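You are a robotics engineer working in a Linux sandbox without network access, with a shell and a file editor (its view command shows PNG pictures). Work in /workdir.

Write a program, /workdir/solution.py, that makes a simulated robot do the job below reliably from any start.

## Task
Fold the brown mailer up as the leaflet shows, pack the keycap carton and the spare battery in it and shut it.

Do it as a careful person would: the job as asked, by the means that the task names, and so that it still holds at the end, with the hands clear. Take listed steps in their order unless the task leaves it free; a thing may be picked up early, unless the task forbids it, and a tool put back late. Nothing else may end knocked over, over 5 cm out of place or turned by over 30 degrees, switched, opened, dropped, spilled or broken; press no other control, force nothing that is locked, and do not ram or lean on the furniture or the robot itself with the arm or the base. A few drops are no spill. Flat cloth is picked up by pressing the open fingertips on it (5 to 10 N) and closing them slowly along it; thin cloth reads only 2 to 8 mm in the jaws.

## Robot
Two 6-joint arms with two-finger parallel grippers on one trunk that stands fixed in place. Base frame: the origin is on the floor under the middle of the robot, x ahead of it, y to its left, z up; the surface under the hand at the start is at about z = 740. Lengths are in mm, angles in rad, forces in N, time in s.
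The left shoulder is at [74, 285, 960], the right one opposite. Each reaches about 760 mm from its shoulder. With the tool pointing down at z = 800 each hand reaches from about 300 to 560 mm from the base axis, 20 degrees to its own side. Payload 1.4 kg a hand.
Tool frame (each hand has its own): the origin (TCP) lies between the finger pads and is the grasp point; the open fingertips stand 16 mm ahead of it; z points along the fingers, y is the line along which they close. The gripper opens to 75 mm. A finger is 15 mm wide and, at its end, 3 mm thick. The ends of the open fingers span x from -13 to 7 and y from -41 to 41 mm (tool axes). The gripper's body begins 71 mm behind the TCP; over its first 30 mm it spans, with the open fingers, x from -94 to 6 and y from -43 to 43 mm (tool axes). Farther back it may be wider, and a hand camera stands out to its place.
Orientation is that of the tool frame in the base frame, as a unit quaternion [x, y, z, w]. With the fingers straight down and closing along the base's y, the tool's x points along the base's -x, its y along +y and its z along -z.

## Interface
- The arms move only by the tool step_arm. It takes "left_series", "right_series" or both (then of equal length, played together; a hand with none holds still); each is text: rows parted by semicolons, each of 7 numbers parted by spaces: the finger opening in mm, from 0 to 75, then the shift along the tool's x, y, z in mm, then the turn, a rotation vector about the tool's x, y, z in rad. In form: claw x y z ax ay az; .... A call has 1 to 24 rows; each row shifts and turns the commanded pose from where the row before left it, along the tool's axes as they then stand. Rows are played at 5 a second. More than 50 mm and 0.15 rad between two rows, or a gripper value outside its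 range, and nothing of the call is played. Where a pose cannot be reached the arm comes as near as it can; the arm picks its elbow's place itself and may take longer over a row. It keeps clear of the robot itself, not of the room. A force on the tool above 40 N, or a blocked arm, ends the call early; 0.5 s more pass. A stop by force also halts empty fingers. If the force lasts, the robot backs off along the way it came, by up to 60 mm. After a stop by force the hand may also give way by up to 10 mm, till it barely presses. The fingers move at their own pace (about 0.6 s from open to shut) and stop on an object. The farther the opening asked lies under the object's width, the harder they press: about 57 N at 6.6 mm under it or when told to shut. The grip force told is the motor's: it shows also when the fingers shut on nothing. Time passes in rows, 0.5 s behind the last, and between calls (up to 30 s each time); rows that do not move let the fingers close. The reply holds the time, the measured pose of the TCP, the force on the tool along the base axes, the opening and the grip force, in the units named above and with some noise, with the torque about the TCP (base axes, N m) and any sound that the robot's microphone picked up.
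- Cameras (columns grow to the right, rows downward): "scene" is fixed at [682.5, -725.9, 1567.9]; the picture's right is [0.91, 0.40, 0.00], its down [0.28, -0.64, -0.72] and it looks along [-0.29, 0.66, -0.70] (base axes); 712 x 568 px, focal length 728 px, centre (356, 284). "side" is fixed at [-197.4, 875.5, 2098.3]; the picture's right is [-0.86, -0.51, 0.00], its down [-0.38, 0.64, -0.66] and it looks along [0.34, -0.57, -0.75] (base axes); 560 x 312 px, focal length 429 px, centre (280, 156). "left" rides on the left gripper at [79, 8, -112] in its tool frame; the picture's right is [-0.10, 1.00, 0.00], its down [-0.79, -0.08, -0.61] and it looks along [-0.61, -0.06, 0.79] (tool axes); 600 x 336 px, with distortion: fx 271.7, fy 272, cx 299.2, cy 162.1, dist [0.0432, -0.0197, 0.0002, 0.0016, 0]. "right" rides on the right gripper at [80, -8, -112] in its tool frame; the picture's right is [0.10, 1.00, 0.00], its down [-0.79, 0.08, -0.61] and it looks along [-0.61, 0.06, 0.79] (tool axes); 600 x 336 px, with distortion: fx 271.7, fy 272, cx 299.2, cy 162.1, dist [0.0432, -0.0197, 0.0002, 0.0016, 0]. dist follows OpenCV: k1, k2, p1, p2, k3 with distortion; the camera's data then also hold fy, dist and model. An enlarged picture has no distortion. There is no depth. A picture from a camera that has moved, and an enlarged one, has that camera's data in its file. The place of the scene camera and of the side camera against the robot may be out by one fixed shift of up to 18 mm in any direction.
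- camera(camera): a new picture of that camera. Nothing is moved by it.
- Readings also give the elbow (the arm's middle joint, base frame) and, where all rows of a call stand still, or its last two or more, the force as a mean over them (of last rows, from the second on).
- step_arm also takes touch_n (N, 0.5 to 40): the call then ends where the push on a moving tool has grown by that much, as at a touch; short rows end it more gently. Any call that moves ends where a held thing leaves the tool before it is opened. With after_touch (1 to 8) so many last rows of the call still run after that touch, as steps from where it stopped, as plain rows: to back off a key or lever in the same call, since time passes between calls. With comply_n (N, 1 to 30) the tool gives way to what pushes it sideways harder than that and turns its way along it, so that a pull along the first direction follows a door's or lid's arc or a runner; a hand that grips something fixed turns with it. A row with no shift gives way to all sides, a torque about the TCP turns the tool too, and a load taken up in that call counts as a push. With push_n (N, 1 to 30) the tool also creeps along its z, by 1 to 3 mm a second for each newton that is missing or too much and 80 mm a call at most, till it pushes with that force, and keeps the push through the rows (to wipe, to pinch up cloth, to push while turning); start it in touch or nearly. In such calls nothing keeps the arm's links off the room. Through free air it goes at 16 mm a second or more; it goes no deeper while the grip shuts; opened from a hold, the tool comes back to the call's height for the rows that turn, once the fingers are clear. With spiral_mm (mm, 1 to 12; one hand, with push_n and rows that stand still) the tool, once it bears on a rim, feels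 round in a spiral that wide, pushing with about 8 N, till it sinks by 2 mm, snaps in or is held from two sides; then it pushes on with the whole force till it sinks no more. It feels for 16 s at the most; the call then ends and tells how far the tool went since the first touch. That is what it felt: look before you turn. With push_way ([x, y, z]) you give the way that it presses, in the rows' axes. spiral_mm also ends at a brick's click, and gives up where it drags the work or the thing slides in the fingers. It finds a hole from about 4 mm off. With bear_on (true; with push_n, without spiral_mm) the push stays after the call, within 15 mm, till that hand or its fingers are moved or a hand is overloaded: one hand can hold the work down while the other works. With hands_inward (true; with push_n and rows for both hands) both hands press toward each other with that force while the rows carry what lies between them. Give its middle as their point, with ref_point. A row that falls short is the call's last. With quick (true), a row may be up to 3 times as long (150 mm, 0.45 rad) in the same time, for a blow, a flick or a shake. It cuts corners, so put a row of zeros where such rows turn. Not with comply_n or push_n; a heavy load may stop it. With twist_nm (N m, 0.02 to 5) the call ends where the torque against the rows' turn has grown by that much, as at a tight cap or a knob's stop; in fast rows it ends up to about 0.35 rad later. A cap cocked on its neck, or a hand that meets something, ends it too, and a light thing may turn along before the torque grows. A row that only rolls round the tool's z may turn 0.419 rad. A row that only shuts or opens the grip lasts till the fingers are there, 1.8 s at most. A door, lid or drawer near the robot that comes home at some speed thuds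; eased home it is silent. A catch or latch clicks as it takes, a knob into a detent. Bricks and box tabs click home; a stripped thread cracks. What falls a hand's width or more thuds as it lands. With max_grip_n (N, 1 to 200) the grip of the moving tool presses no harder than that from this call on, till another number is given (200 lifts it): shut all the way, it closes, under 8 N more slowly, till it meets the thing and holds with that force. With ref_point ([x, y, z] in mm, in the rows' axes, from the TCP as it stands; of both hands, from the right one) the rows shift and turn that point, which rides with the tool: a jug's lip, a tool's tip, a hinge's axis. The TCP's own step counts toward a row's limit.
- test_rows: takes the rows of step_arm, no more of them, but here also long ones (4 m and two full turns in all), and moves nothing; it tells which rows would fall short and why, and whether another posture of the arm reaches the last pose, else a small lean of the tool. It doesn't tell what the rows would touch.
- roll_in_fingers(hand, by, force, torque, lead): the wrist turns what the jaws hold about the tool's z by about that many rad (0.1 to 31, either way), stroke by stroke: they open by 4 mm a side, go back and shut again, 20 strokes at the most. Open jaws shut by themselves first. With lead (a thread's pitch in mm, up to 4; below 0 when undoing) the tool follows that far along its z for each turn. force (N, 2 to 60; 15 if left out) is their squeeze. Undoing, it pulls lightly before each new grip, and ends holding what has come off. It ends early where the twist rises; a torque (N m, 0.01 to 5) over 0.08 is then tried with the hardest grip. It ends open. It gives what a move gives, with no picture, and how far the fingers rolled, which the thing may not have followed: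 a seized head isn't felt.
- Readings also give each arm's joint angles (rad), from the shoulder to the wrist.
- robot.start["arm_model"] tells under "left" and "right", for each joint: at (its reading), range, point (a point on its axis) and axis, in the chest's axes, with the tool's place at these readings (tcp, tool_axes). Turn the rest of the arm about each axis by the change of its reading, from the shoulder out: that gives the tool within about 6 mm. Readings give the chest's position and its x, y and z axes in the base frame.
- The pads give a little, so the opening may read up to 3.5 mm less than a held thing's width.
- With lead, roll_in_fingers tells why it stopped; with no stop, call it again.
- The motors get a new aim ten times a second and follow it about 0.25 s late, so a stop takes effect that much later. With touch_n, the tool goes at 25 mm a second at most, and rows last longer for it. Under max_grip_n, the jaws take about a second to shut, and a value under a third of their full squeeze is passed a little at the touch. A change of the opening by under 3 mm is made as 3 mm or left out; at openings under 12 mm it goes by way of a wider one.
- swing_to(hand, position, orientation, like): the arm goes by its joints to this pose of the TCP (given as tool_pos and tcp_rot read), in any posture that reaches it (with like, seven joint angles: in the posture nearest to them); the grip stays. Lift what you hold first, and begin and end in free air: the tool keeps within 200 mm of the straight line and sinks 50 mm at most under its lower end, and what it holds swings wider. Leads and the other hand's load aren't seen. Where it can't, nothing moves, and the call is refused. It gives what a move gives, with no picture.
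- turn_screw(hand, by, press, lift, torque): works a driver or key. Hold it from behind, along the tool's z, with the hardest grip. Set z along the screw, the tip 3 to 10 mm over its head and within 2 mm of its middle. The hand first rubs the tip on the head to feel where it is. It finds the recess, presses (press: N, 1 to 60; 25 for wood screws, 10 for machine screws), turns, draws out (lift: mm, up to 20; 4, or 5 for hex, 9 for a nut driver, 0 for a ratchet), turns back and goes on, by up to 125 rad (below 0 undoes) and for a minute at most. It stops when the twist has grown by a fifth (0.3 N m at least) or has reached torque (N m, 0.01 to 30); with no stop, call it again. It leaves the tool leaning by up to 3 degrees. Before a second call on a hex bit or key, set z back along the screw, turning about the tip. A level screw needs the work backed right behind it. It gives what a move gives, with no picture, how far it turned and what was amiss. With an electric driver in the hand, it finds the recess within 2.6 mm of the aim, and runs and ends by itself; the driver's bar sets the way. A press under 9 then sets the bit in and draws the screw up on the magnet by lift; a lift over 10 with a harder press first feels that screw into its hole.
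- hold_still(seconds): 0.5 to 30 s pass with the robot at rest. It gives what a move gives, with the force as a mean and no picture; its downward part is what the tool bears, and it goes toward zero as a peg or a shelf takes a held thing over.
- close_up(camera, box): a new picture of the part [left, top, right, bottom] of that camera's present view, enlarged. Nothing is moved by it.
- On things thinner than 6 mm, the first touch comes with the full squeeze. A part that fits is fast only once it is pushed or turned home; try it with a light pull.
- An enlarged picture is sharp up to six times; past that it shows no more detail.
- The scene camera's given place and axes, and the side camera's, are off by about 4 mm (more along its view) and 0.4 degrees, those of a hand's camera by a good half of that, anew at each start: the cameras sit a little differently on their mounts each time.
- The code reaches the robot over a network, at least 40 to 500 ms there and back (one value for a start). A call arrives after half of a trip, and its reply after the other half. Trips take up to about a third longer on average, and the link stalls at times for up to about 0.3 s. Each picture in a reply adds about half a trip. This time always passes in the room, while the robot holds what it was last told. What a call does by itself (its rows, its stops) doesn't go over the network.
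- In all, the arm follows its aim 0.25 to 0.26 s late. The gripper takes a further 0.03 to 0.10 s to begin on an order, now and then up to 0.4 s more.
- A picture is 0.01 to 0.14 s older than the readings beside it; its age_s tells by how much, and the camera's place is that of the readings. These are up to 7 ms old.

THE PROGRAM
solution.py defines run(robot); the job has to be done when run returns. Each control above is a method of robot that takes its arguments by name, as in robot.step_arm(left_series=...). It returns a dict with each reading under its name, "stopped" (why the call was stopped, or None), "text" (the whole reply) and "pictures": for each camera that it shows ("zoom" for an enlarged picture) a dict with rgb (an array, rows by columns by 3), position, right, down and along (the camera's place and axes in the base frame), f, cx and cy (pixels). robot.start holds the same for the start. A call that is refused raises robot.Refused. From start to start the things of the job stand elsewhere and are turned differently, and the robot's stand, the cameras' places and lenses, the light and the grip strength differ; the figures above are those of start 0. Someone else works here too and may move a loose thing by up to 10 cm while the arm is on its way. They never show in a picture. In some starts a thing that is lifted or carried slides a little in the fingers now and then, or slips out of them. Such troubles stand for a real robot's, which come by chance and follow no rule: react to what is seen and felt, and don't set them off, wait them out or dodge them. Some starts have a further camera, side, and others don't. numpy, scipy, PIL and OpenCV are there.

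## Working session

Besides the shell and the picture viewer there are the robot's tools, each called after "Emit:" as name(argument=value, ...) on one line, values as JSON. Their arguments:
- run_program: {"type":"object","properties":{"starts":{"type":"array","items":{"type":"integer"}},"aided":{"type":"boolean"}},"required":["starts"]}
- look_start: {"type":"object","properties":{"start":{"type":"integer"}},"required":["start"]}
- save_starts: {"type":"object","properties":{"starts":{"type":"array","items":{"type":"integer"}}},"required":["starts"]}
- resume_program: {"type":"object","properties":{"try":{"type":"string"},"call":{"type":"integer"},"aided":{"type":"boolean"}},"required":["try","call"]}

Start 0 reads:
t: 0.0
left_tool_pos: [273.0, 22.8, 952.7]
left_tcp_rot: [0.002, 1.0, -0.001, 0.005]
left_contact_force: [-1.2, -0.4, -0.2]
left_wrist_torque: [0.0, -0.02, -0.01]
left_grip_width: 75.0
left_gripper_force: 0.1
left_joint angles: [0.826, 0.405, 0.0, 1.442, 1.286, 1.578, 0.822]
left_elbow: [143.9, 208.8, 1203.0]
right_tool_pos: [261.9, -584.5, 952.7]
right_tcp_rot: [0.002, 1.0, -0.007, -0.002]
right_contact_force: [0.0, 0.7, -0.3]
right_wrist_torque: [-0.03, 0.0, 0.01]
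right_grip_width: 75.0
right_gripper_force: 0.1
right_joint angles: [-0.853, 0.398, 0.0, 1.456, 1.281, 1.583, -0.85]
right_elbow: [140.1, -392.0, 1203.0]
chest position: [0.1, -0.0, 960.1]
chest axes: [[1.0, 0.0, 0.0], [0.0, 1.0, 0.0], [0.0, 0.0, 1.0]]
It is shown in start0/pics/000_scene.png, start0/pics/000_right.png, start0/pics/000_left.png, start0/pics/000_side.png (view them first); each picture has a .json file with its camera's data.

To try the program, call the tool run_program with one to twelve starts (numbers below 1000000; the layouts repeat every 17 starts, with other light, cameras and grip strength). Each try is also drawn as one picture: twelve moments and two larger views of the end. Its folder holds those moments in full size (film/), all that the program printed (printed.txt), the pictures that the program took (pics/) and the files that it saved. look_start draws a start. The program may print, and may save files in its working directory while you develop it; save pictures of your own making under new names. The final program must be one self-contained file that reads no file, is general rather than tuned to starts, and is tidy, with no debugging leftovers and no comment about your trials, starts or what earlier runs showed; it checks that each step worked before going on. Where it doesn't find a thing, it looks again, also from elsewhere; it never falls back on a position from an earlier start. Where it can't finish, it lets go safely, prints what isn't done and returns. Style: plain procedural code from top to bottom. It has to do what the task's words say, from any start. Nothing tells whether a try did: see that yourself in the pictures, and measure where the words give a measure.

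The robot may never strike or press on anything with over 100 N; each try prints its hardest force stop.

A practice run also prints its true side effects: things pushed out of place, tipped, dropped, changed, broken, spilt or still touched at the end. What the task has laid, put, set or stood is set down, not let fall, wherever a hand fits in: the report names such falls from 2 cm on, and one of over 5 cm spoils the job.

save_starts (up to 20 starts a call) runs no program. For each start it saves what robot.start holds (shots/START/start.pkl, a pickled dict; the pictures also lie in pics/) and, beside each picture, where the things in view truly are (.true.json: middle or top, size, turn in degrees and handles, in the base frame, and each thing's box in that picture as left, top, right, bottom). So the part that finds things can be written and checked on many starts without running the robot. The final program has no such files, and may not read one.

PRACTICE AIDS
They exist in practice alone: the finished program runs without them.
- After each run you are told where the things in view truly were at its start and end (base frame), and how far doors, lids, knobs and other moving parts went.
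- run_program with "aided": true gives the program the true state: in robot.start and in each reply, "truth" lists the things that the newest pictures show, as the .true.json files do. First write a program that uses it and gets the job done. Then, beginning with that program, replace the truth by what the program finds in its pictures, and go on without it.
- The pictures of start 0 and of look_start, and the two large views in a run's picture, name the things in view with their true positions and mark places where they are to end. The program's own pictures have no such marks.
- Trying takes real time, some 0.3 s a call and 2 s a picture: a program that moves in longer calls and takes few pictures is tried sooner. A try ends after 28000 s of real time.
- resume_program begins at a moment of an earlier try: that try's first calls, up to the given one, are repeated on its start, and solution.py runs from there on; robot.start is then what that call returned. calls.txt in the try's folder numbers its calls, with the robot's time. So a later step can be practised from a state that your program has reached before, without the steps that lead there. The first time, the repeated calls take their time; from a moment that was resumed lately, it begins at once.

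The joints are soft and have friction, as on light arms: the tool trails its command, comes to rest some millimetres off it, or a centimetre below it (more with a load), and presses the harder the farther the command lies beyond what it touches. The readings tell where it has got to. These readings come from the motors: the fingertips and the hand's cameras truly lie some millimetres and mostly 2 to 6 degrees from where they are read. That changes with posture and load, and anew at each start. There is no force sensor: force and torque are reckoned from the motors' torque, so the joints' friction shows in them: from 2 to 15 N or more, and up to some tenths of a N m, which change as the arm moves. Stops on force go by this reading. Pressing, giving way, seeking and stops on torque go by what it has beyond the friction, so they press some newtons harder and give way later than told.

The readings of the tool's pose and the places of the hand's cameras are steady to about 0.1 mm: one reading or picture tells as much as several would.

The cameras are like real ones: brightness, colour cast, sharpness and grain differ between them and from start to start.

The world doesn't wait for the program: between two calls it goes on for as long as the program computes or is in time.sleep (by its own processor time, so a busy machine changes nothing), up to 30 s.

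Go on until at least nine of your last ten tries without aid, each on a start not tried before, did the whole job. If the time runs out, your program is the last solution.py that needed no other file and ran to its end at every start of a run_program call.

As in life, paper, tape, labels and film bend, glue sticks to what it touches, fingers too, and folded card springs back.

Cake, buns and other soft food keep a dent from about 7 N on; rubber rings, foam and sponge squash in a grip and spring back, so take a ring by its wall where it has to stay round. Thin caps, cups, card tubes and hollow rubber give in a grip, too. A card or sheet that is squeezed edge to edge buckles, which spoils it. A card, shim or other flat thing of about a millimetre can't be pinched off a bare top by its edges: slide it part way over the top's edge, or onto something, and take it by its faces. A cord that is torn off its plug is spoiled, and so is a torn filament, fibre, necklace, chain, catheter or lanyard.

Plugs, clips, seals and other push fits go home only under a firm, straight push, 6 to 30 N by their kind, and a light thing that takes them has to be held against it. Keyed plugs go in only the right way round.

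```bash
cd /workdir; ls -laR . | head -50; for f in start0/pics/*.json; do echo $f; cat $f; echo; done; nproc; free -g; python3 -V; pip list 2>/dev/null
```

```text
.:
total 16
drwxr-xr-x  4 agent agent 4096 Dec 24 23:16 .
drwxr-xr-x 22 root  root  4096 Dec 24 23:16 ..
drwxr-xr-x  2 agent agent 4096 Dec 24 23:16 pics
drwxr-xr-x  3 agent agent 4096 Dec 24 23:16 start0

./pics:
total 8
drwxr-xr-x 2 agent agent 4096 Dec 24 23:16 .
drwxr-xr-x 4 agent agent 4096 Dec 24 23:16 ..

./start0:
total 12
drwxr-xr-x 3 agent agent 4096 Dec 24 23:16 .
drwxr-xr-x 4 agent agent 4096 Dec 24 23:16 ..
drwxr-xr-x 2 agent agent 4096 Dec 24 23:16 pics

./start0/pics:
total 1408
drwxr-xr-x 2 agent agent   4096 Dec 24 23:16 .
drwxr-xr-x 3 agent agent   4096 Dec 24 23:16 ..
-rw-r--r-- 1 agent agent    273 Jan  1  1970 000_left.json
-rw-r--r-- 1 agent agent 255261 Jan  1  1970 000_left.png
-rw-r--r-- 1 agent agent    275 Jan  1  1970 000_right.json
-rw-r--r-- 1 agent agent 249375 Jan  1  1970 000_right.png
-rw-r--r-- 1 agent agent    194 Jan  1  1970 000_scene.json
-rw-r--r-- 1 agent agent 638173 Jan  1  1970 000_scene.png
-rw-r--r-- 1 agent agent    197 Jan  1  1970 000_side.json
-rw-r--r-- 1 agent agent 268079 Jan  1  1970 000_side.png
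start0/pics/000_left.json
{"position": [192.9, 30.3, 1064.2], "right": [0.1024, 0.9947, -0.0004], "down": [0.7807, -0.08, 0.6198], "along": [0.6164, -0.0638, -0.7848], "f": 271.7, "cx": 299.2, "cy": 162.1, "fy": 272.0, "dist": [0.0432, -0.0197, 0.0002, 0.0016, 0], "model": "radial", "age_s": 0.046}
start0/pics/000_right.json
{"position": [182.2, -590.2, 1064.7], "right": [-0.093, 0.9956, -0.0131], "down": [0.7895, 0.0818, 0.6083], "along": [0.6066, 0.0462, -0.7936], "f": 271.7, "cx": 299.2, "cy": 162.1, "fy": 272.0, "dist": [0.0432, -0.0197, 0.0002, 0.0016, 0], "model": "radial", "age_s": 0.025}
start0/pics/000_scene.json
{"position": [682.5, -725.9, 1567.9], "right": [0.9147, 0.4042, 0.0], "down": [0.2816, -0.6373, -0.7174], "along": [-0.29, 0.6561, -0.6967], "f": 728.1, "cx": 356.0, "cy": 284.0, "age_s": 0.023}
start0/pics/000_side.json
{"position": [-197.4, 875.5, 2098.3], "right": [-0.8611, -0.5085, 0.0], "down": [-0.3807, 0.6446, -0.663], "along": [0.3371, -0.5709, -0.7486], "f": 428.6, "cx": 280.0, "cy": 156.0, "age_s": 0.019}
2
               total        used        free      shared  buff/cache   available
Mem:               3           0           3           0           0           3
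Swap:              0           0           0
Python 3.13.15
```

View /workdir/start0/pics/000_scene.png

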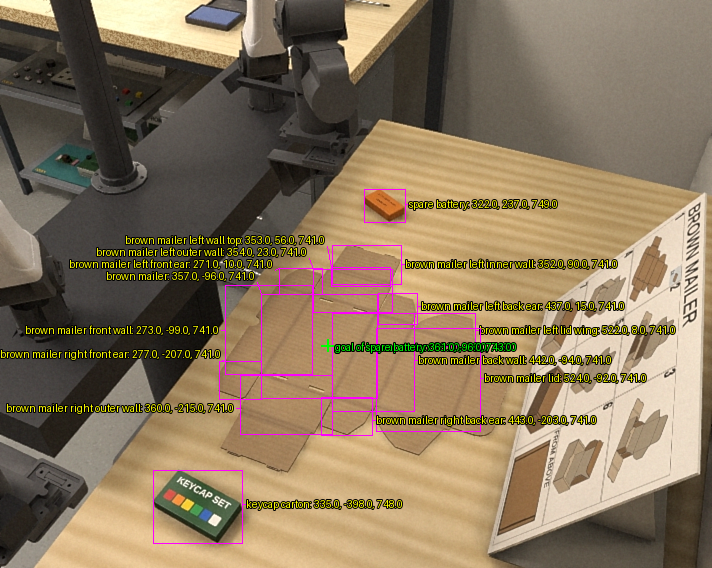

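View /workdir/start0/pics/000_right.png

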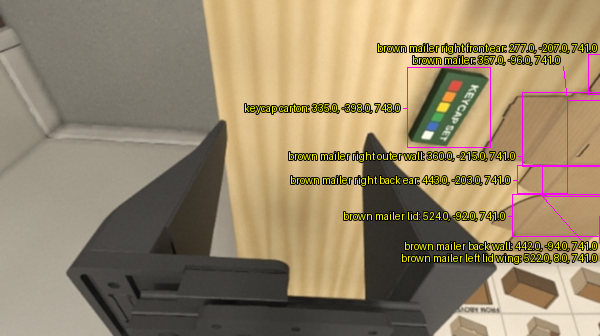

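View /workdir/start0/pics/000_left.png

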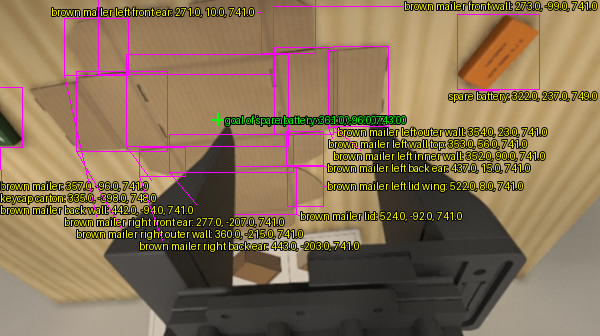

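View /workdir/start0/pics/000_side.png

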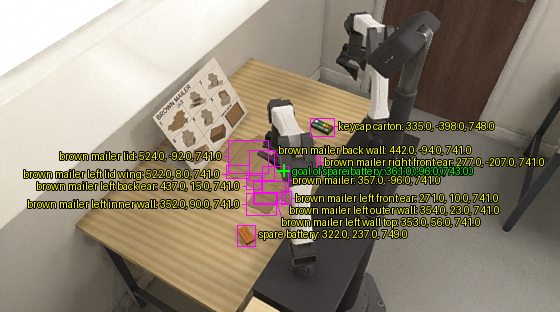

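Emit:
save_starts(starts=[0,1,2,3,4,5,6,7,8,9,10,11,12,13,14,15,16])

```text
shots/0: start.pkl, pics/000_scene.true.json, pics/000_right.true.json, pics/000_left.true.json, pics/000_side.true.json
shots/1: start.pkl, pics/000_scene.true.json, pics/000_right.true.json, pics/000_left.true.json, pics/000_side.true.json
shots/2: start.pkl, pics/000_scene.true.json, pics/000_right.true.json, pics/000_left.true.json, pics/000_side.true.json
shots/3: start.pkl, pics/000_scene.true.json, pics/000_right.true.json, pics/000_left.true.json, pics/000_side.true.json
shots/4: start.pkl, pics/000_scene.true.json, pics/000_right.true.json, pics/000_left.true.json, pics/000_side.true.json
shots/5: start.pkl, pics/000_scene.true.json, pics/000_right.true.json, pics/000_left.true.json, pics/000_side.true.json
shots/6: start.pkl, pics/000_scene.true.json, pics/000_right.true.json, pics/000_left.true.json, pics/000_side.true.json
shots/7: start.pkl, pics/000_scene.true.json, pics/000_right.true.json, pics/000_left.true.json, pics/000_side.true.json
shots/8: start.pkl, pics/000_scene.true.json, pics/000_right.true.json, pics/000_left.true.json, pics/000_side.true.json
shots/9: start.pkl, pics/000_scene.true.json, pics/000_right.true.json, pics/000_left.true.json, pics/000_side.true.json
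shots/10: start.pkl, pics/000_scene.true.json, pics/000_right.true.json, pics/000_left.true.json, pics/000_side.true.json
shots/11: start.pkl, pics/000_scene.true.json, pics/000_right.true.json, pics/000_left.true.json, pics/000_side.true.json
shots/12: start.pkl, pics/000_scene.true.json, pics/000_right.true.json, pics/000_left.true.json, pics/000_side.true.json
shots/13: start.pkl, pics/000_scene.true.json, pics/000_right.true.json, pics/000_left.true.json, pics/000_side.true.json
shots/14: start.pkl, pics/000_scene.true.json, pics/000_right.true.json, pics/000_left.true.json, pics/000_side.true.json
shots/15: start.pkl, pics/000_scene.true.json, pics/000_right.true.json, pics/000_left.true.json, pics/000_side.true.json
shots/16: start.pkl, pics/000_scene.true.json, pics/000_right.true.json, pics/000_left.true.json, pics/000_side.true.json
```

```bash
cd /workdir; ls -R shots/0; cat shots/0/pics/000_scene.true.json; echo; python3 -c "
import pickle
s=pickle.load(open('shots/0/start.pkl','rb'))
for k,v in s.items():
    if k=='pictures':
        for c,p in v.items(): print(c,{a:(b if a!='rgb' else b.shape) for a,b in p.items()})
    else: print(k,':',v)
"; python3 -c "import cv2,scipy,numpy,PIL;print(cv2.__version__,scipy.__version__,numpy.__version__,PIL.__version__)"; python3 -c "import matplotlib"; python3 -c "import mujoco"
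```

```text
shots/0:
pics
start.pkl

shots/0/pics:
000_left.json
000_left.png
000_left.true.json
000_right.json
000_right.png
000_right.true.json
000_scene.json
000_scene.png
000_scene.true.json
000_side.json
000_side.png
000_side.true.json
{"time_s": 0.0, "things": [{"name": "brown mailer", "centre": [357.0, -96.0, 741.0], "size": [176.0, 108.0, 3.0], "yaw": -88.0, "tilt": 0, "foot_top_z": [740.0, 743.0], "box": [261, 294, 377, 398]}, {"name": "keycap carton", "centre": [335.0, -398.0, 748.0], "size": [95.0, 50.0, 17.0], "yaw": -5.0, "tilt": 0, "foot_top_z": [740.0, 757.0], "box": [153, 470, 242, 543]}, {"name": "brown mailer inside", "top": [361.0, -96.0, 743.0], "size": [132.0, 81.0], "yaw": -88.0}, {"name": "spare battery", "centre": [322.0, 237.0, 749.0], "size": [70.0, 38.0, 18.0], "yaw": -27.0, "tilt": 0, "foot_top_z": [740.0, 758.0], "box": [364, 189, 405, 222]}, {"name": "brown mailer left front ear", "centre": [271.0, 10.0, 741.0], "handles": [[274.0, 28.0, 741.0]], "moves": "turns", "axis": [1.0, 0.03, 0.0], "pivot": [269.0, -14.0, 741.0], "now": -0.0, "shut_open": [90.0, 0.0], "box": [279, 268, 322, 294]}, {"name": "brown mailer left outer wall", "centre": [354.0, 23.0, 741.0], "moves": "turns", "axis": [1.0, 0.03, 0.0], "pivot": [354.0, -8.0, 741.0], "now": -0.0, "shut_open": [90.0, 0.0], "box": [313, 269, 392, 312]}, {"name": "brown mailer left wall top", "centre": [353.0, 56.0, 741.0], "moves": "turns", "axis": [1.0, 0.03, 0.0], "pivot": [353.0, 53.0, 741.0], "now": 0.0, "shut_open": [90.0, 0.0], "box": [331, 267, 390, 286]}, {"name": "brown mailer left inner wall", "centre": [352.0, 90.0, 741.0], "handles": [[351.0, 112.0, 741.0]], "moves": "turns", "axis": [1.0, 0.03, 0.0], "pivot": [353.0, 60.0, 741.0], "now": 0.0, "shut_open": [90.0, 0.0], "box": [332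, 245, 401, 284]}, {"name": "brown mailer front wall", "centre": [273.0, -99.0, 741.0], "moves": "turns", "axis": [-0.03, 1.0, 0.0], "pivot": [303.0, -98.0, 741.0], "now": 0.0, "shut_open": [90.0, 0.0], "box": [225, 285, 312, 374]}, {"name": "brown mailer left back ear", "centre": [437.0, 15.0, 741.0], "handles": [[433.0, 33.0, 741.0]], "moves": "turns", "axis": [1.0, 0.03, 0.0], "pivot": [440.0, -9.0, 741.0], "now": 0.0, "shut_open": [90.0, 0.0], "box": [378, 293, 417, 324]}, {"name": "brown mailer back wall", "centre": [442.0, -94.0, 741.0], "moves": "turns", "axis": [0.03, -1.0, 0.0], "pivot": [411.0, -95.0, 741.0], "now": -0.0, "shut_open": [90.0, 0.0], "box": [332, 313, 414, 411]}, {"name": "brown mailer right front ear", "centre": [277.0, -207.0, 741.0], "handles": [[281.0, -225.0, 741.0]], "moves": "turns", "axis": [-1.0, -0.03, 0.0], "pivot": [274.0, -184.0, 741.0], "now": -0.0, "shut_open": [90.0, 0.0], "box": [219, 361, 261, 399]}, {"name": "brown mailer left lid wing", "centre": [522.0, 8.0, 741.0], "handles": [[532.0, 30.0, 741.0]], "moves": "turns", "axis": [1.0, 0.03, 0.0], "pivot": [521.0, -15.0, 741.0], "now": 0.0, "shut_open": [90.0, 0.0], "box": [414, 313, 475, 346]}, {"name": "brown mailer right outer wall", "centre": [360.0, -215.0, 741.0], "moves": "turns", "axis": [-1.0, -0.03, 0.0], "pivot": [359.0, -185.0, 741.0], "now": -0.0, "shut_open": [90.0, 0.0], "box": [240, 375, 332, 434]}, {"name": "brown mailer lid", "centre": [524.0, -92.0, 741.0], "moves": "turns", "axis": [0.03, -1.0, 0.0], "pivot": [472.0, -93.0, 741.0], "now": -0.0, "shut_open": [90.0, 0.0], "box": [376, 328, 480, 431]}, {"name": "brown mailer right back ear", "centre": [443.0, -203.0, 741.0], "handles": [[440.0, -221.0, 741.0]], "moves": "turns", "axis": [-1.0, -0.03, 0.0], "pivot":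 [445.0, -179.0, 741.0], "now": 0.0, "shut_open": [90.0, 0.0], "box": [321, 397, 372, 435]}]}
stopped : None
text : t: 0.0
left_tool_pos: [273.0, 22.8, 952.7]
left_tcp_rot: [0.002, 1.0, -0.001, 0.005]
left_contact_force: [-1.2, -0.4, -0.2]
left_wrist_torque: [0.0, -0.02, -0.01]
left_grip_width: 75.0
left_gripper_force: 0.1
left_joint angles: [0.826, 0.405, 0.0, 1.442, 1.286, 1.578, 0.822]
left_elbow: [143.9, 208.8, 1203.0]
right_tool_pos: [261.9, -584.5, 952.7]
right_tcp_rot: [0.002, 1.0, -0.007, -0.002]
right_contact_force: [0.0, 0.7, -0.3]
right_wrist_torque: [-0.03, 0.0, 0.01]
right_grip_width: 75.0
right_gripper_force: 0.1
right_joint angles: [-0.853, 0.398, 0.0, 1.456, 1.281, 1.583, -0.85]
right_elbow: [140.1, -392.0, 1203.0]
chest position: [0.1, -0.0, 960.1]
chest axes: [[1.0, 0.0, 0.0], [0.0, 1.0, 0.0], [0.0, 0.0, 1.0]]
t : 0.0
left_tool_pos : [273.0, 22.8, 952.7]
left_tcp_rot : [0.002, 1.0, -0.001, 0.005]
left_contact_force : [-1.2, -0.4, -0.2]
left_wrist_torque : [0.0, -0.02, -0.01]
left_grip_width : 75.0
left_gripper_force : 0.1
left_joint angles : [0.826, 0.405, 0.0, 1.442, 1.286, 1.578, 0.822]
left_elbow : [143.9, 208.8, 1203.0]
right_tool_pos : [261.9, -584.5, 952.7]
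right_tcp_rot : [0.002, 1.0, -0.007, -0.002]
right_contact_force : [0.0, 0.7, -0.3]
right_wrist_torque : [-0.03, 0.0, 0.01]
right_grip_width : 75.0
right_gripper_force : 0.1
right_joint angles : [-0.853, 0.398, 0.0, 1.456, 1.281, 1.583, -0.85]
right_elbow : [140.1, -392.0, 1203.0]
chest position : [0.1, -0.0, 960.1]
chest axes : [[1.0, 0.0, 0.0], [0.0, 1.0, 0.0], [0.0, 0.0, 1.0]]
scene {'position': array([ 682.5, -725.9, 1567.9]), 'right': array([0.9147, 0.4042, 0.    ]), 'down': array([ 0.2816, -0.6373, -0.7174]), 'along': array([-0.29  ,  0.6561, -0.6967]), 'f': 728.1, 'cx': 356.0, 'cy': 284.0, 'age_s': 0.023, 'rgb': (568, 712, 3)}
right {'position': array([ 182.2, -590.2, 1064.7]), 'right': array([-0.093 ,  0.9956, -0.0131]), 'down': array([0.7895, 0.0818, 0.6083]), 'along': array([ 0.6066,  0.0462, -0.7936]), 'f': 271.7, 'cx': 299.2, 'cy': 162.1, 'fy': 272.0, 'dist': array([ 0.0432, -0.0197,  0.0002,  0.0016,  0.    ]), 'model': 'radial', 'age_s': 0.025, 'rgb': (336, 600, 3)}
left {'position': array([ 192.9,   30.3, 1064.2]), 'right': array([ 1.024e-01,  9.947e-01, -4.000e-04]), 'down': array([ 0.7807, -0.08  ,  0.6198]), 'along': array([ 0.6164, -0.0638, -0.7848]), 'f': 271.7, 'cx': 299.2, 'cy': 162.1, 'fy': 272.0, 'dist': array([ 0.0432, -0.0197,  0.0002,  0.0016,  0.    ]), 'model': 'radial', 'age_s': 0.046, 'rgb': (336, 600, 3)}
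side {'position': array([-197.4,  875.5, 2098.3]), 'right': array([-0.8611, -0.5085,  0.    ]), 'down': array([-0.3807,  0.6446, -0.663 ]), 'along': array([ 0.3371, -0.5709, -0.7486]), 'f': 428.6, 'cx': 280.0, 'cy': 156.0, 'age_s': 0.019, 'rgb': (312, 560, 3)}
arm_model : {'left': {'at': [0.82624, 0.40527, 0.0, 1.44199, 1.28631, 1.57725, 0.8224], 'range': [[-2.58309, 3.01942], [-1.53589, 2.05949], [0.0, 0.0], [0.03491, 3.05433], [-1.53589, 1.53589], [0.03491, 3.10669], [-2.05949, 2.05949]], 'point': [[60.0, 300.0, -40.9], [73.5, 285.3, 0.0], [73.5, 285.3, 0.0], [144.1, 208.7, 242.6], [314.9, 23.4, 233.5], [342.1, -6.1, 159.8], [315.7, 22.9, 124.2]], 'axis': [[0.0, 0.0, -1.0], [0.7354, 0.6776, 0.0], [0.0, 0.0, 0.0], [0.7354, 0.6776, 0.0], [0.7354, 0.6776, 0.0], [0.6776, -0.7354, 0.0082], [-0.0103, 0.0017, 0.9999]], 'slides': [False, False, False, False, False, False, False], 'tcp': [273.0, 22.8, -7.2], 'tool_axes': [[-0.9999, 0.0039, -0.0103], [0.0039, 1.0, -0.0016], [0.0103, -0.0017, -0.9999]]}, 'right': {'at': [-0.85312, 0.39776, 0.0, 1.45543, 1.28037, 1.58232, -0.8498], 'range': [[-2.58309, 3.01942], [-1.53589, 2.05949], [0.0, 0.0], [0.03491, 3.05433], [-1.53589, 1.53589], [0.03491, 3.10669], [-2.05949, 2.05949]], 'point': [[60.0, -300.0, -40.9], [73.2, -315.0, 0.0], [73.2, -315.0, 0.0], [140.4, -392.1, 243.4], [306.2, -581.9, 232.7], [332.5, -612.1, 159.1], [306.4, -582.8, 123.5]], 'axis': [[0.0, 0.0, 1.0], [0.7533, 0.6577, 0.0], [0.0, 0.0, 0.0], [0.7533, 0.6577, 0.0], [0.7533, 0.6577, 0.0], [-0.6577, 0.7533, -0.008], [-0.0034, -0.0135, -0.9999]], 'slides': [False, False, False, False, False, False, False], 'tcp': [262.0, -584.5, -7.4], 'tool_axes': [[-1.0, 0.0033, 0.0033], [0.0032, 0.9999, -0.0135], [-0.0034, -0.0135, -0.9999]]}}
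4.12.0 1.16.1 2.3.5 12.3.0Traceback (most recent call last):
  File "<string>", line 1, in <module>
    import matplotlib
ModuleNotFoundError: No module named 'matplotlib'
```

View /workdir/shots/0/pics/000_scene.png

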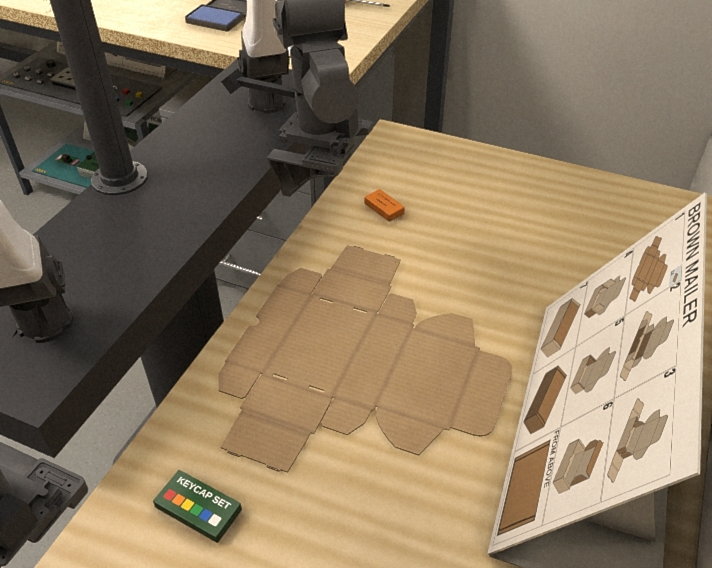

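View /workdir/pics/m0.png

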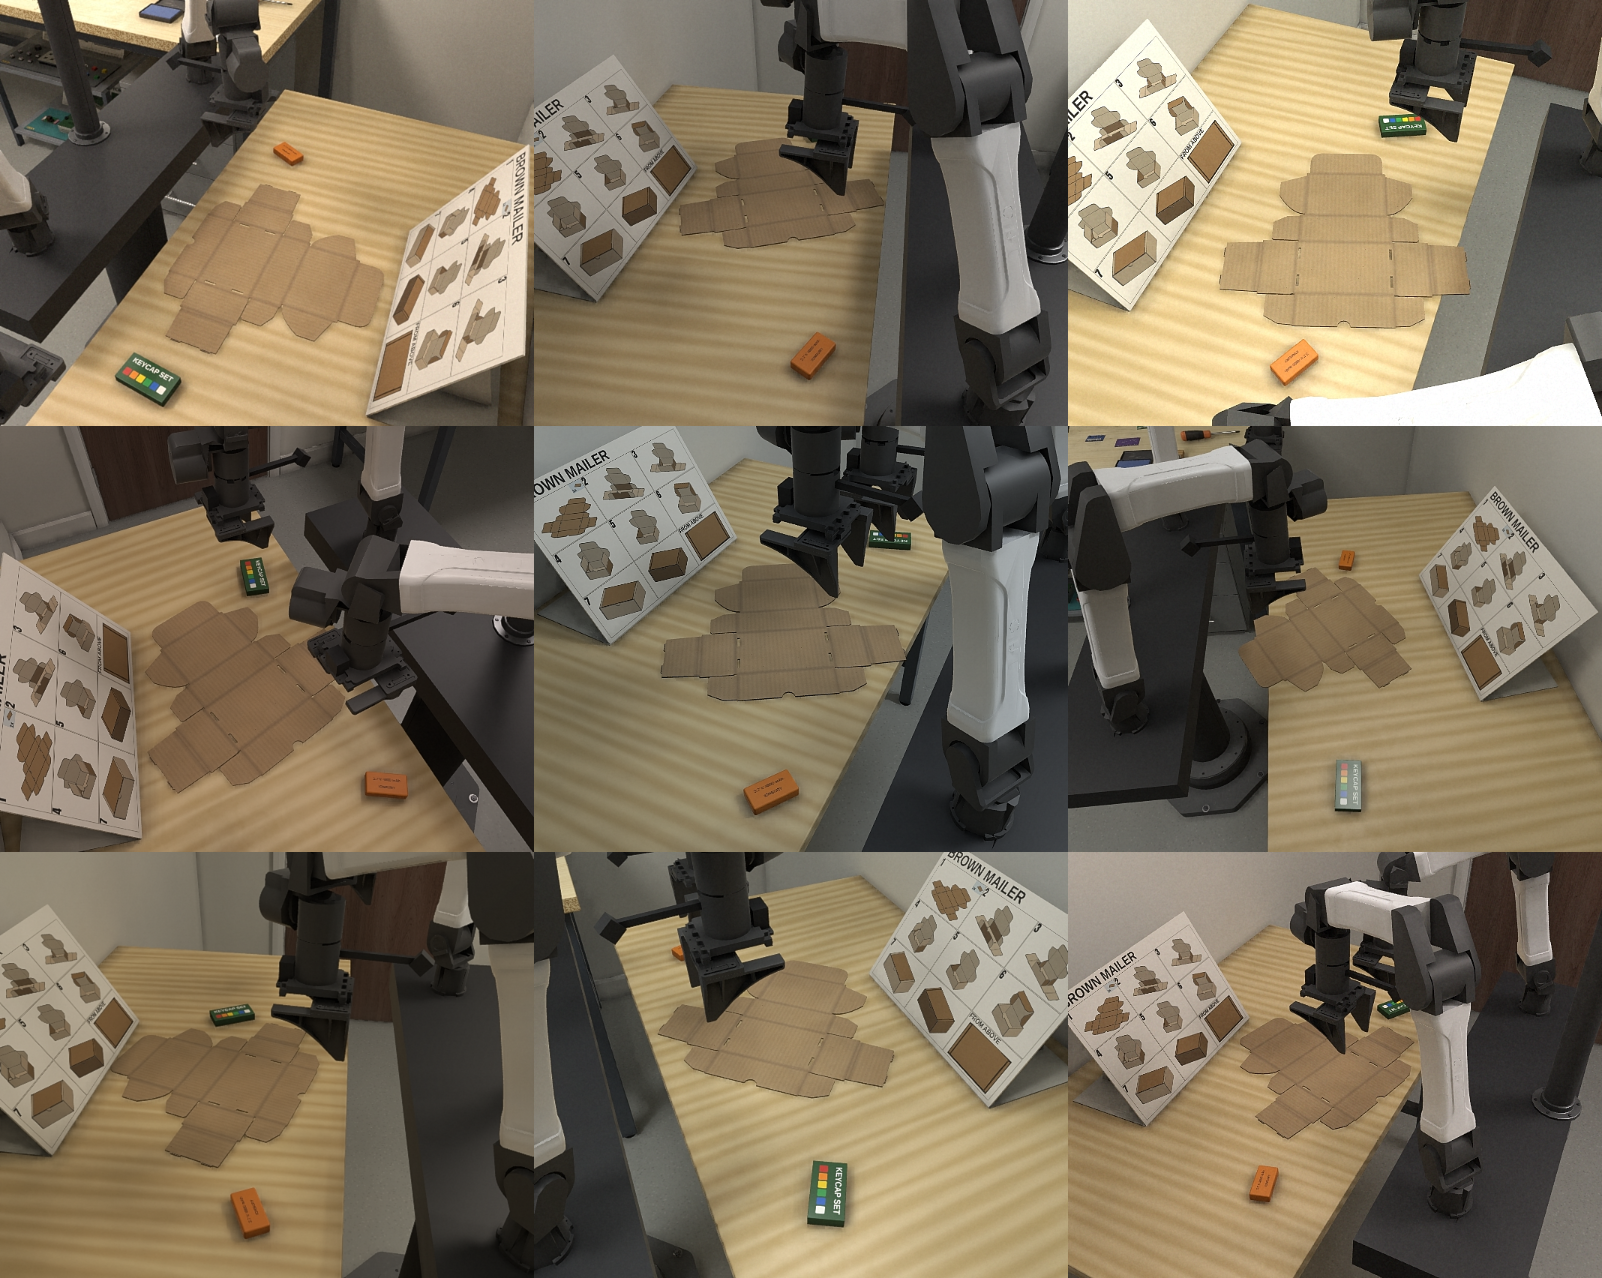

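View /workdir/pics/m1.png

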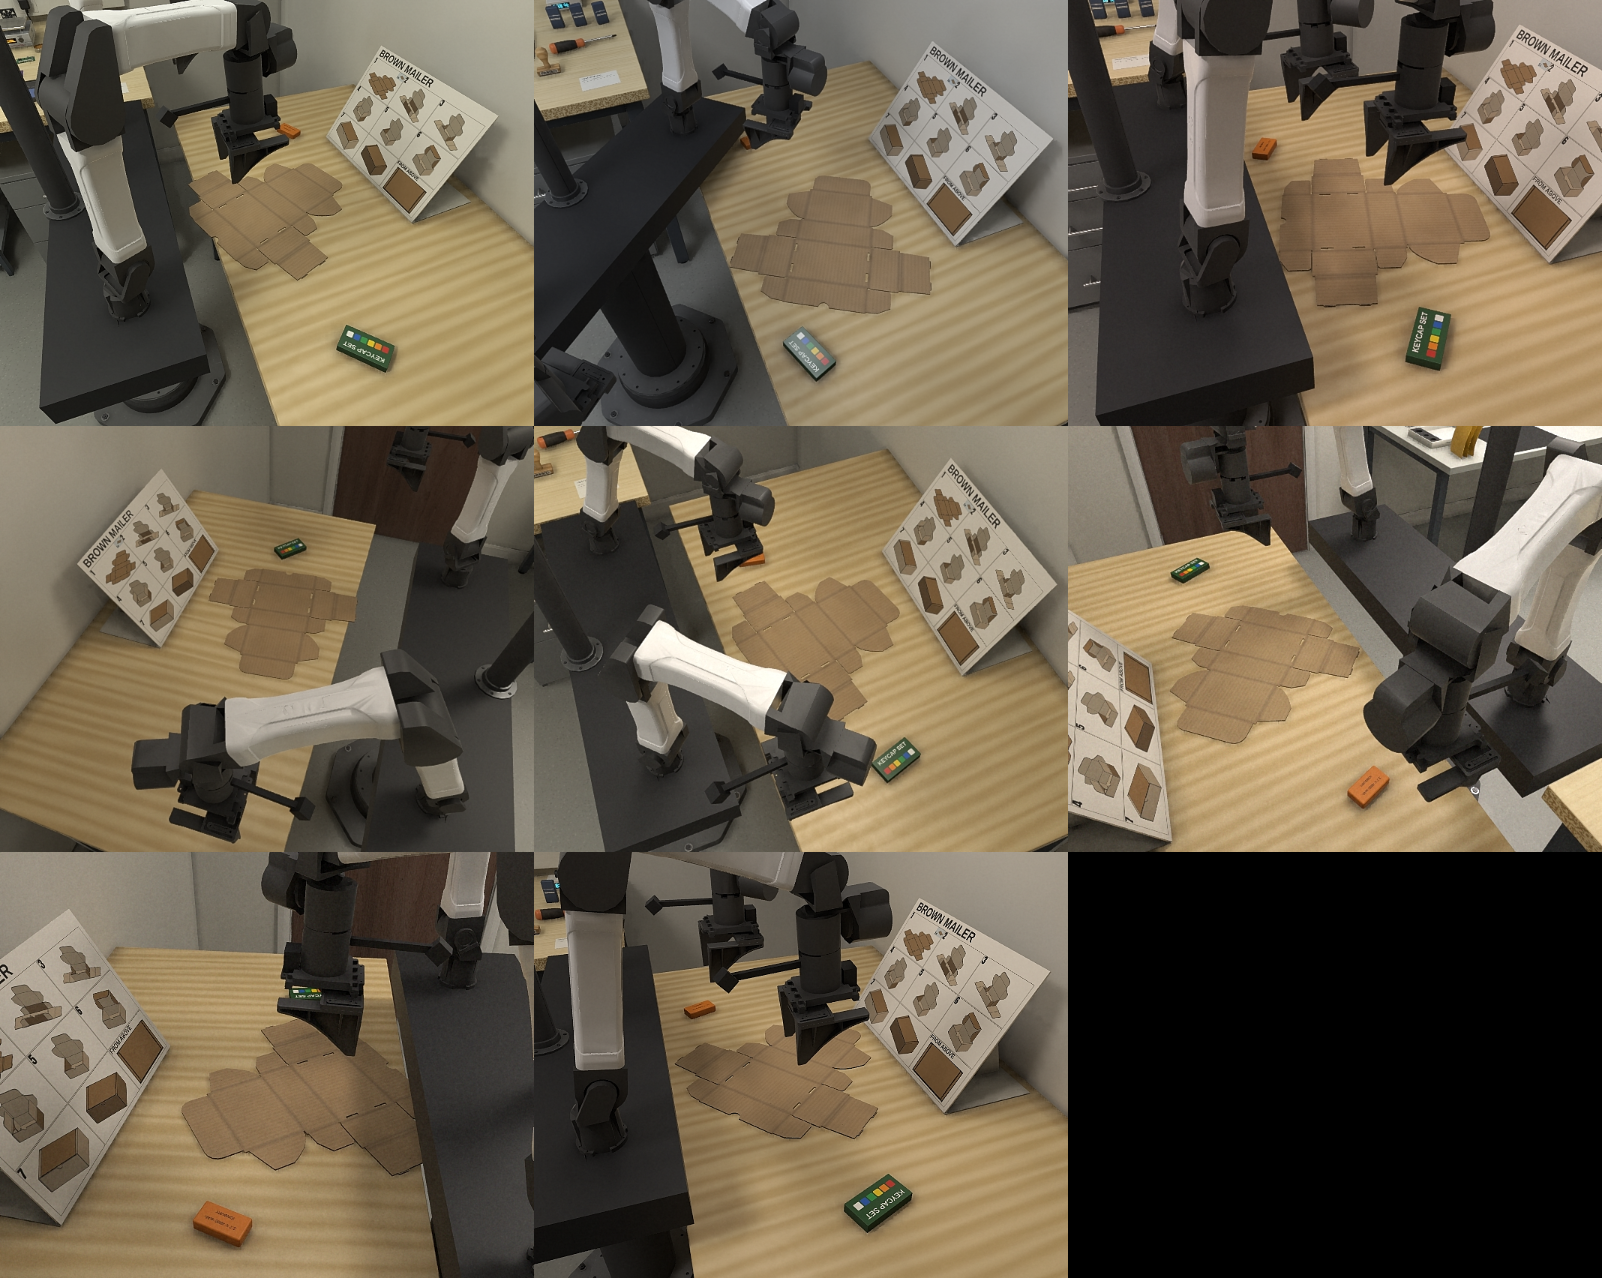

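```bash
cd /workdir; cat > solution.py <<'E'
def run(robot):
    for box in ([488,30,712,209],[488,190,712,369],[500,60,612,150],[570,100,682,190],[620,130,712,220],[500,130,612,220],[550,170,662,260],[600,200,712,290],[488,180,600,270],[540,220,652,310]):
        r = robot.close_up(camera="scene", box=box)
    print(r["text"])
    for box in ([220,230,360,342],[330,230,470,342],[220,300,360,412],[330,300,470,412]):
        r = robot.close_up(camera="scene", box=box)
E
```

```text
(no output)
```

Emit:
run_program(starts=[16], aided=true)

```text
start 16: the program ran to its end; ended at 5 s after 14 calls; force stops 0; side effects: none; picture: runs/002_start16/film.png
truly, at the start (base frame, mm): brown mailer middle [351.0, -102.0, 741.0], turned -50.0 degrees; keycap carton middle [431.0, -441.0, 748.0], turned -159.0 degrees; brown mailer inside top [354.0, -99.0, 743.0], turned -50.0 degrees; spare battery middle [260.0, 241.0, 749.0], turned -159.0 degrees; brown mailer left wall top middle [253.0, 15.0, 741.0], turned to 0.0 degrees (shut 90.0, open 0.0); brown mailer left outer wall middle [274.0, -11.0, 741.0], turned to -0.0 degrees (shut 90.0, open 0.0); brown mailer right front ear middle [357.0, -238.0, 741.0], turned to -0.0 degrees (shut 90.0, open 0.0); brown mailer left inner wall middle [231.0, 41.0, 741.0], turned to 0.0 degrees (shut 90.0, open 0.0); brown mailer left back ear middle [345.0, 35.0, 741.0], turned to 0.0 degrees (shut 90.0, open 0.0); brown mailer left front ear middle [218.0, -72.0, 741.0], turned to -0.0 degrees (shut 90.0, open 0.0); brown mailer right wall top middle [449.0, -219.0, 741.0], turned to 0.0 degrees (shut 90.0, open 0.0); brown mailer right outer wall middle [428.0, -193.0, 741.0], turned to -0.0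 degrees (shut 90.0, open 0.0); brown mailer right inner wall middle [471.0, -244.0, 741.0], turned to 0.0 degrees (shut 90.0, open 0.0); brown mailer front wall middle [287.0, -156.0, 741.0], turned to 0.0 degrees (shut 90.0, open 0.0); brown mailer left lid wing middle [416.0, 82.0, 741.0], turned to 0.0 degrees (shut 90.0, open 0.0); brown mailer back wall middle [416.0, -47.0, 741.0], turned to -0.0 degrees (shut 90.0, open 0.0)
truly, at the end (base frame, mm): brown mailer middle [351.0, -102.0, 741.0], turned -50.0 degrees; keycap carton middle [431.0, -441.0, 748.0], turned -159.0 degrees; brown mailer inside top [354.0, -99.0, 743.0], turned -50.0 degrees; spare battery middle [260.0, 241.0, 749.0], turned -159.0 degrees; brown mailer left wall top middle [253.0, 15.0, 741.0], turned to 0.0 degrees (shut 90.0, open 0.0); brown mailer left outer wall middle [274.0, -11.0, 741.0], turned to -0.0 degrees (shut 90.0, open 0.0); brown mailer right front ear middle [357.0, -238.0, 741.0], turned to -0.0 degrees (shut 90.0, open 0.0); brown mailer left inner wall middle [231.0, 41.0, 741.0], turned to 0.0 degrees (shut 90.0, open 0.0); brown mailer left back ear middle [345.0, 35.0, 741.0], turned to 0.0 degrees (shut 90.0, open 0.0); brown mailer left front ear middle [218.0, -72.0, 741.0], turned to -0.0 degrees (shut 90.0, open 0.0); brown mailer right wall top middle [449.0, -219.0, 741.0], turned to 0.0 degrees (shut 90.0, open 0.0); brown mailer right outer wall middle [428.0, -193.0, 741.0], turned to -0.0 degrees (shut 90.0, open 0.0); brown mailer right inner wall middle [471.0, -244.0, 741.0], turned to 0.0 degrees (shut 90.0, open 0.0); brown mailer front wall middle [287.0, -156.0, 741.0], turned to 0.0 degrees (shut 90.0, open 0.0); brown mailer left lid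 wing middle [416.0, 82.0, 741.0], turned to 0.0 degrees (shut 90.0, open 0.0); brown mailer back wall middle [416.0, -47.0, 741.0], turned to -0.0 degrees (shut 90.0, open 0.0)
truly, parts that move: brown mailer left wall top turns from 90 (shut) to 0 (open) degrees: 0 at the start, 0 to 0 on the way, 0 at the end; brown mailer left outer wall turns from 90 (shut) to 0 (open) degrees: -0 at the start, -0 to -0 on the way, -0 at the end; brown mailer right front ear turns from 90 (shut) to 0 (open) degrees: -0 at the start, -0 to -0 on the way, -0 at the end; brown mailer left inner wall turns from 90 (shut) to 0 (open) degrees: 0 at the start, 0 to 0 on the way, 0 at the end; brown mailer left back ear turns from 90 (shut) to 0 (open) degrees: 0 at the start, 0 to 0 on the way, 0 at the end; brown mailer left front ear turns from 90 (shut) to 0 (open) degrees: -0 at the start, -0 to -0 on the way, -0 at the end; brown mailer right wall top turns from 90 (shut) to 0 (open) degrees: 0 at the start, 0 to 0 on the way, 0 at the end; brown mailer right outer wall turns from 90 (shut) to 0 (open) degrees: -0 at the start, -0 to -0 on the way, -0 at the end
6.31 times; it has an f, cx and cy of its own
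```

```bash
cd /workdir; ls -R runs | head -80; cat runs/002_start16/calls.txt
```

```text
runs:
002_start16

runs/002_start16:
calls.txt
film
film.png
pics
printed.txt
solution.py

runs/002_start16/film:
00_0s.png
01_0s.png
02_0s.png
03_0s.png
04_0s.png
05_0s.png
06_5s.png
07_5s.png
08_5s.png
09_5s.png
10_5s.png
11_5s.png

runs/002_start16/pics:
000_left.json
000_left.png
000_right.json
000_right.png
000_scene.json
000_scene.png
000_side.json
000_side.png
001_zoom.json
001_zoom.png
002_zoom.json
002_zoom.png
003_zoom.json
003_zoom.png
004_zoom.json
004_zoom.png
005_zoom.json
005_zoom.png
006_zoom.json
006_zoom.png
007_zoom.json
007_zoom.png
008_zoom.json
008_zoom.png
009_zoom.json
009_zoom.png
010_zoom.json
010_zoom.png
011_zoom.json
011_zoom.png
012_zoom.json
012_zoom.png
013_zoom.json
013_zoom.png
014_zoom.json
014_zoom.png
1 0.1 s close_up
2 0.5 s close_up
3 0.8 s close_up
4 1.2 s close_up
5 1.5 s close_up
6 1.9 s close_up
7 2.2 s close_up
8 2.6 s close_up
9 2.9 s close_up
10 3.2 s close_up
11 3.6 s close_up
12 3.9 s close_up
13 4.3 s close_up
14 4.7 s close_up
```

View /workdir/runs/002_start16/pics/001_zoom.png

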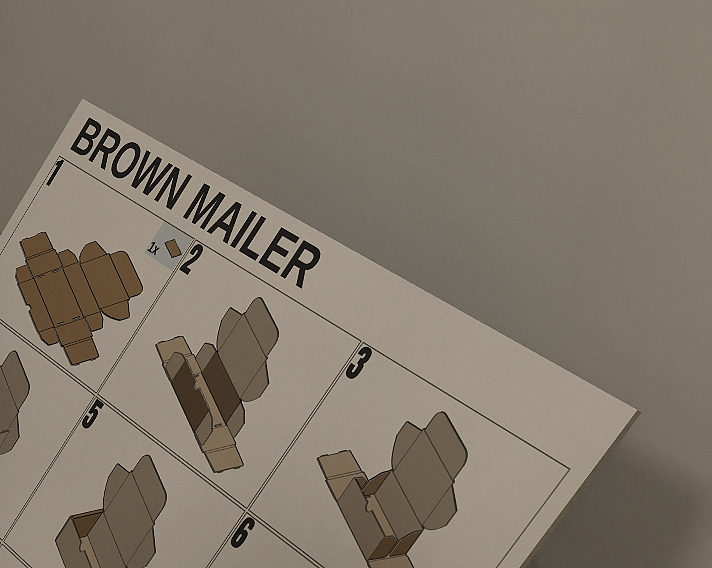

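View /workdir/runs/002_start16/pics/002_zoom.png

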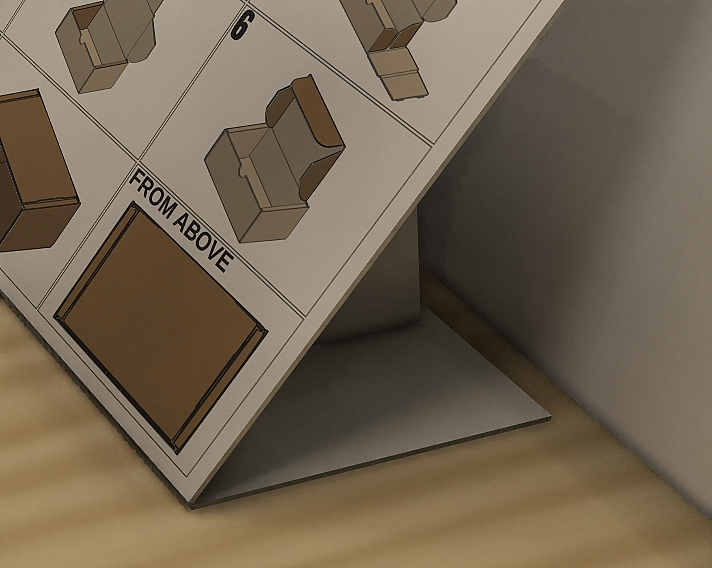

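View /workdir/runs/002_start16/pics/003_zoom.png

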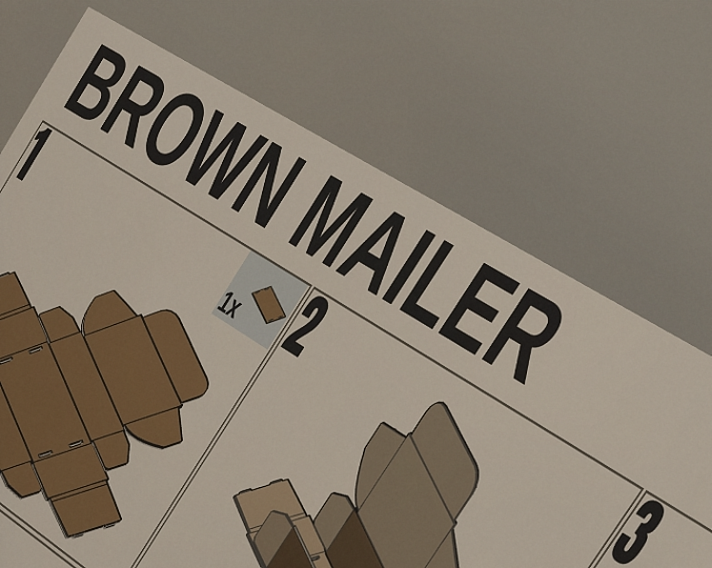

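```bash
cd /workdir; cat > solution.py <<'E'
def run(robot):
    import pickle
    out=[]
    W,H=140,112
    for x in range(440,640,100):
        for y in range(50,330,90):
            r = robot.close_up(camera="scene", box=[x,y,x+W,y+H]); out.append(r["pictures"]["zoom"])
    for x in range(210,500,110):
        for y in range(170,420,90):
            r = robot.close_up(camera="scene", box=[x,y,x+W,y+H]); out.append(r["pictures"]["zoom"])
    pickle.dump(out,open("zooms.pkl","wb"))
    print(r["text"])
    print(r.get("truth"))
E
```

```text
(no output)
```

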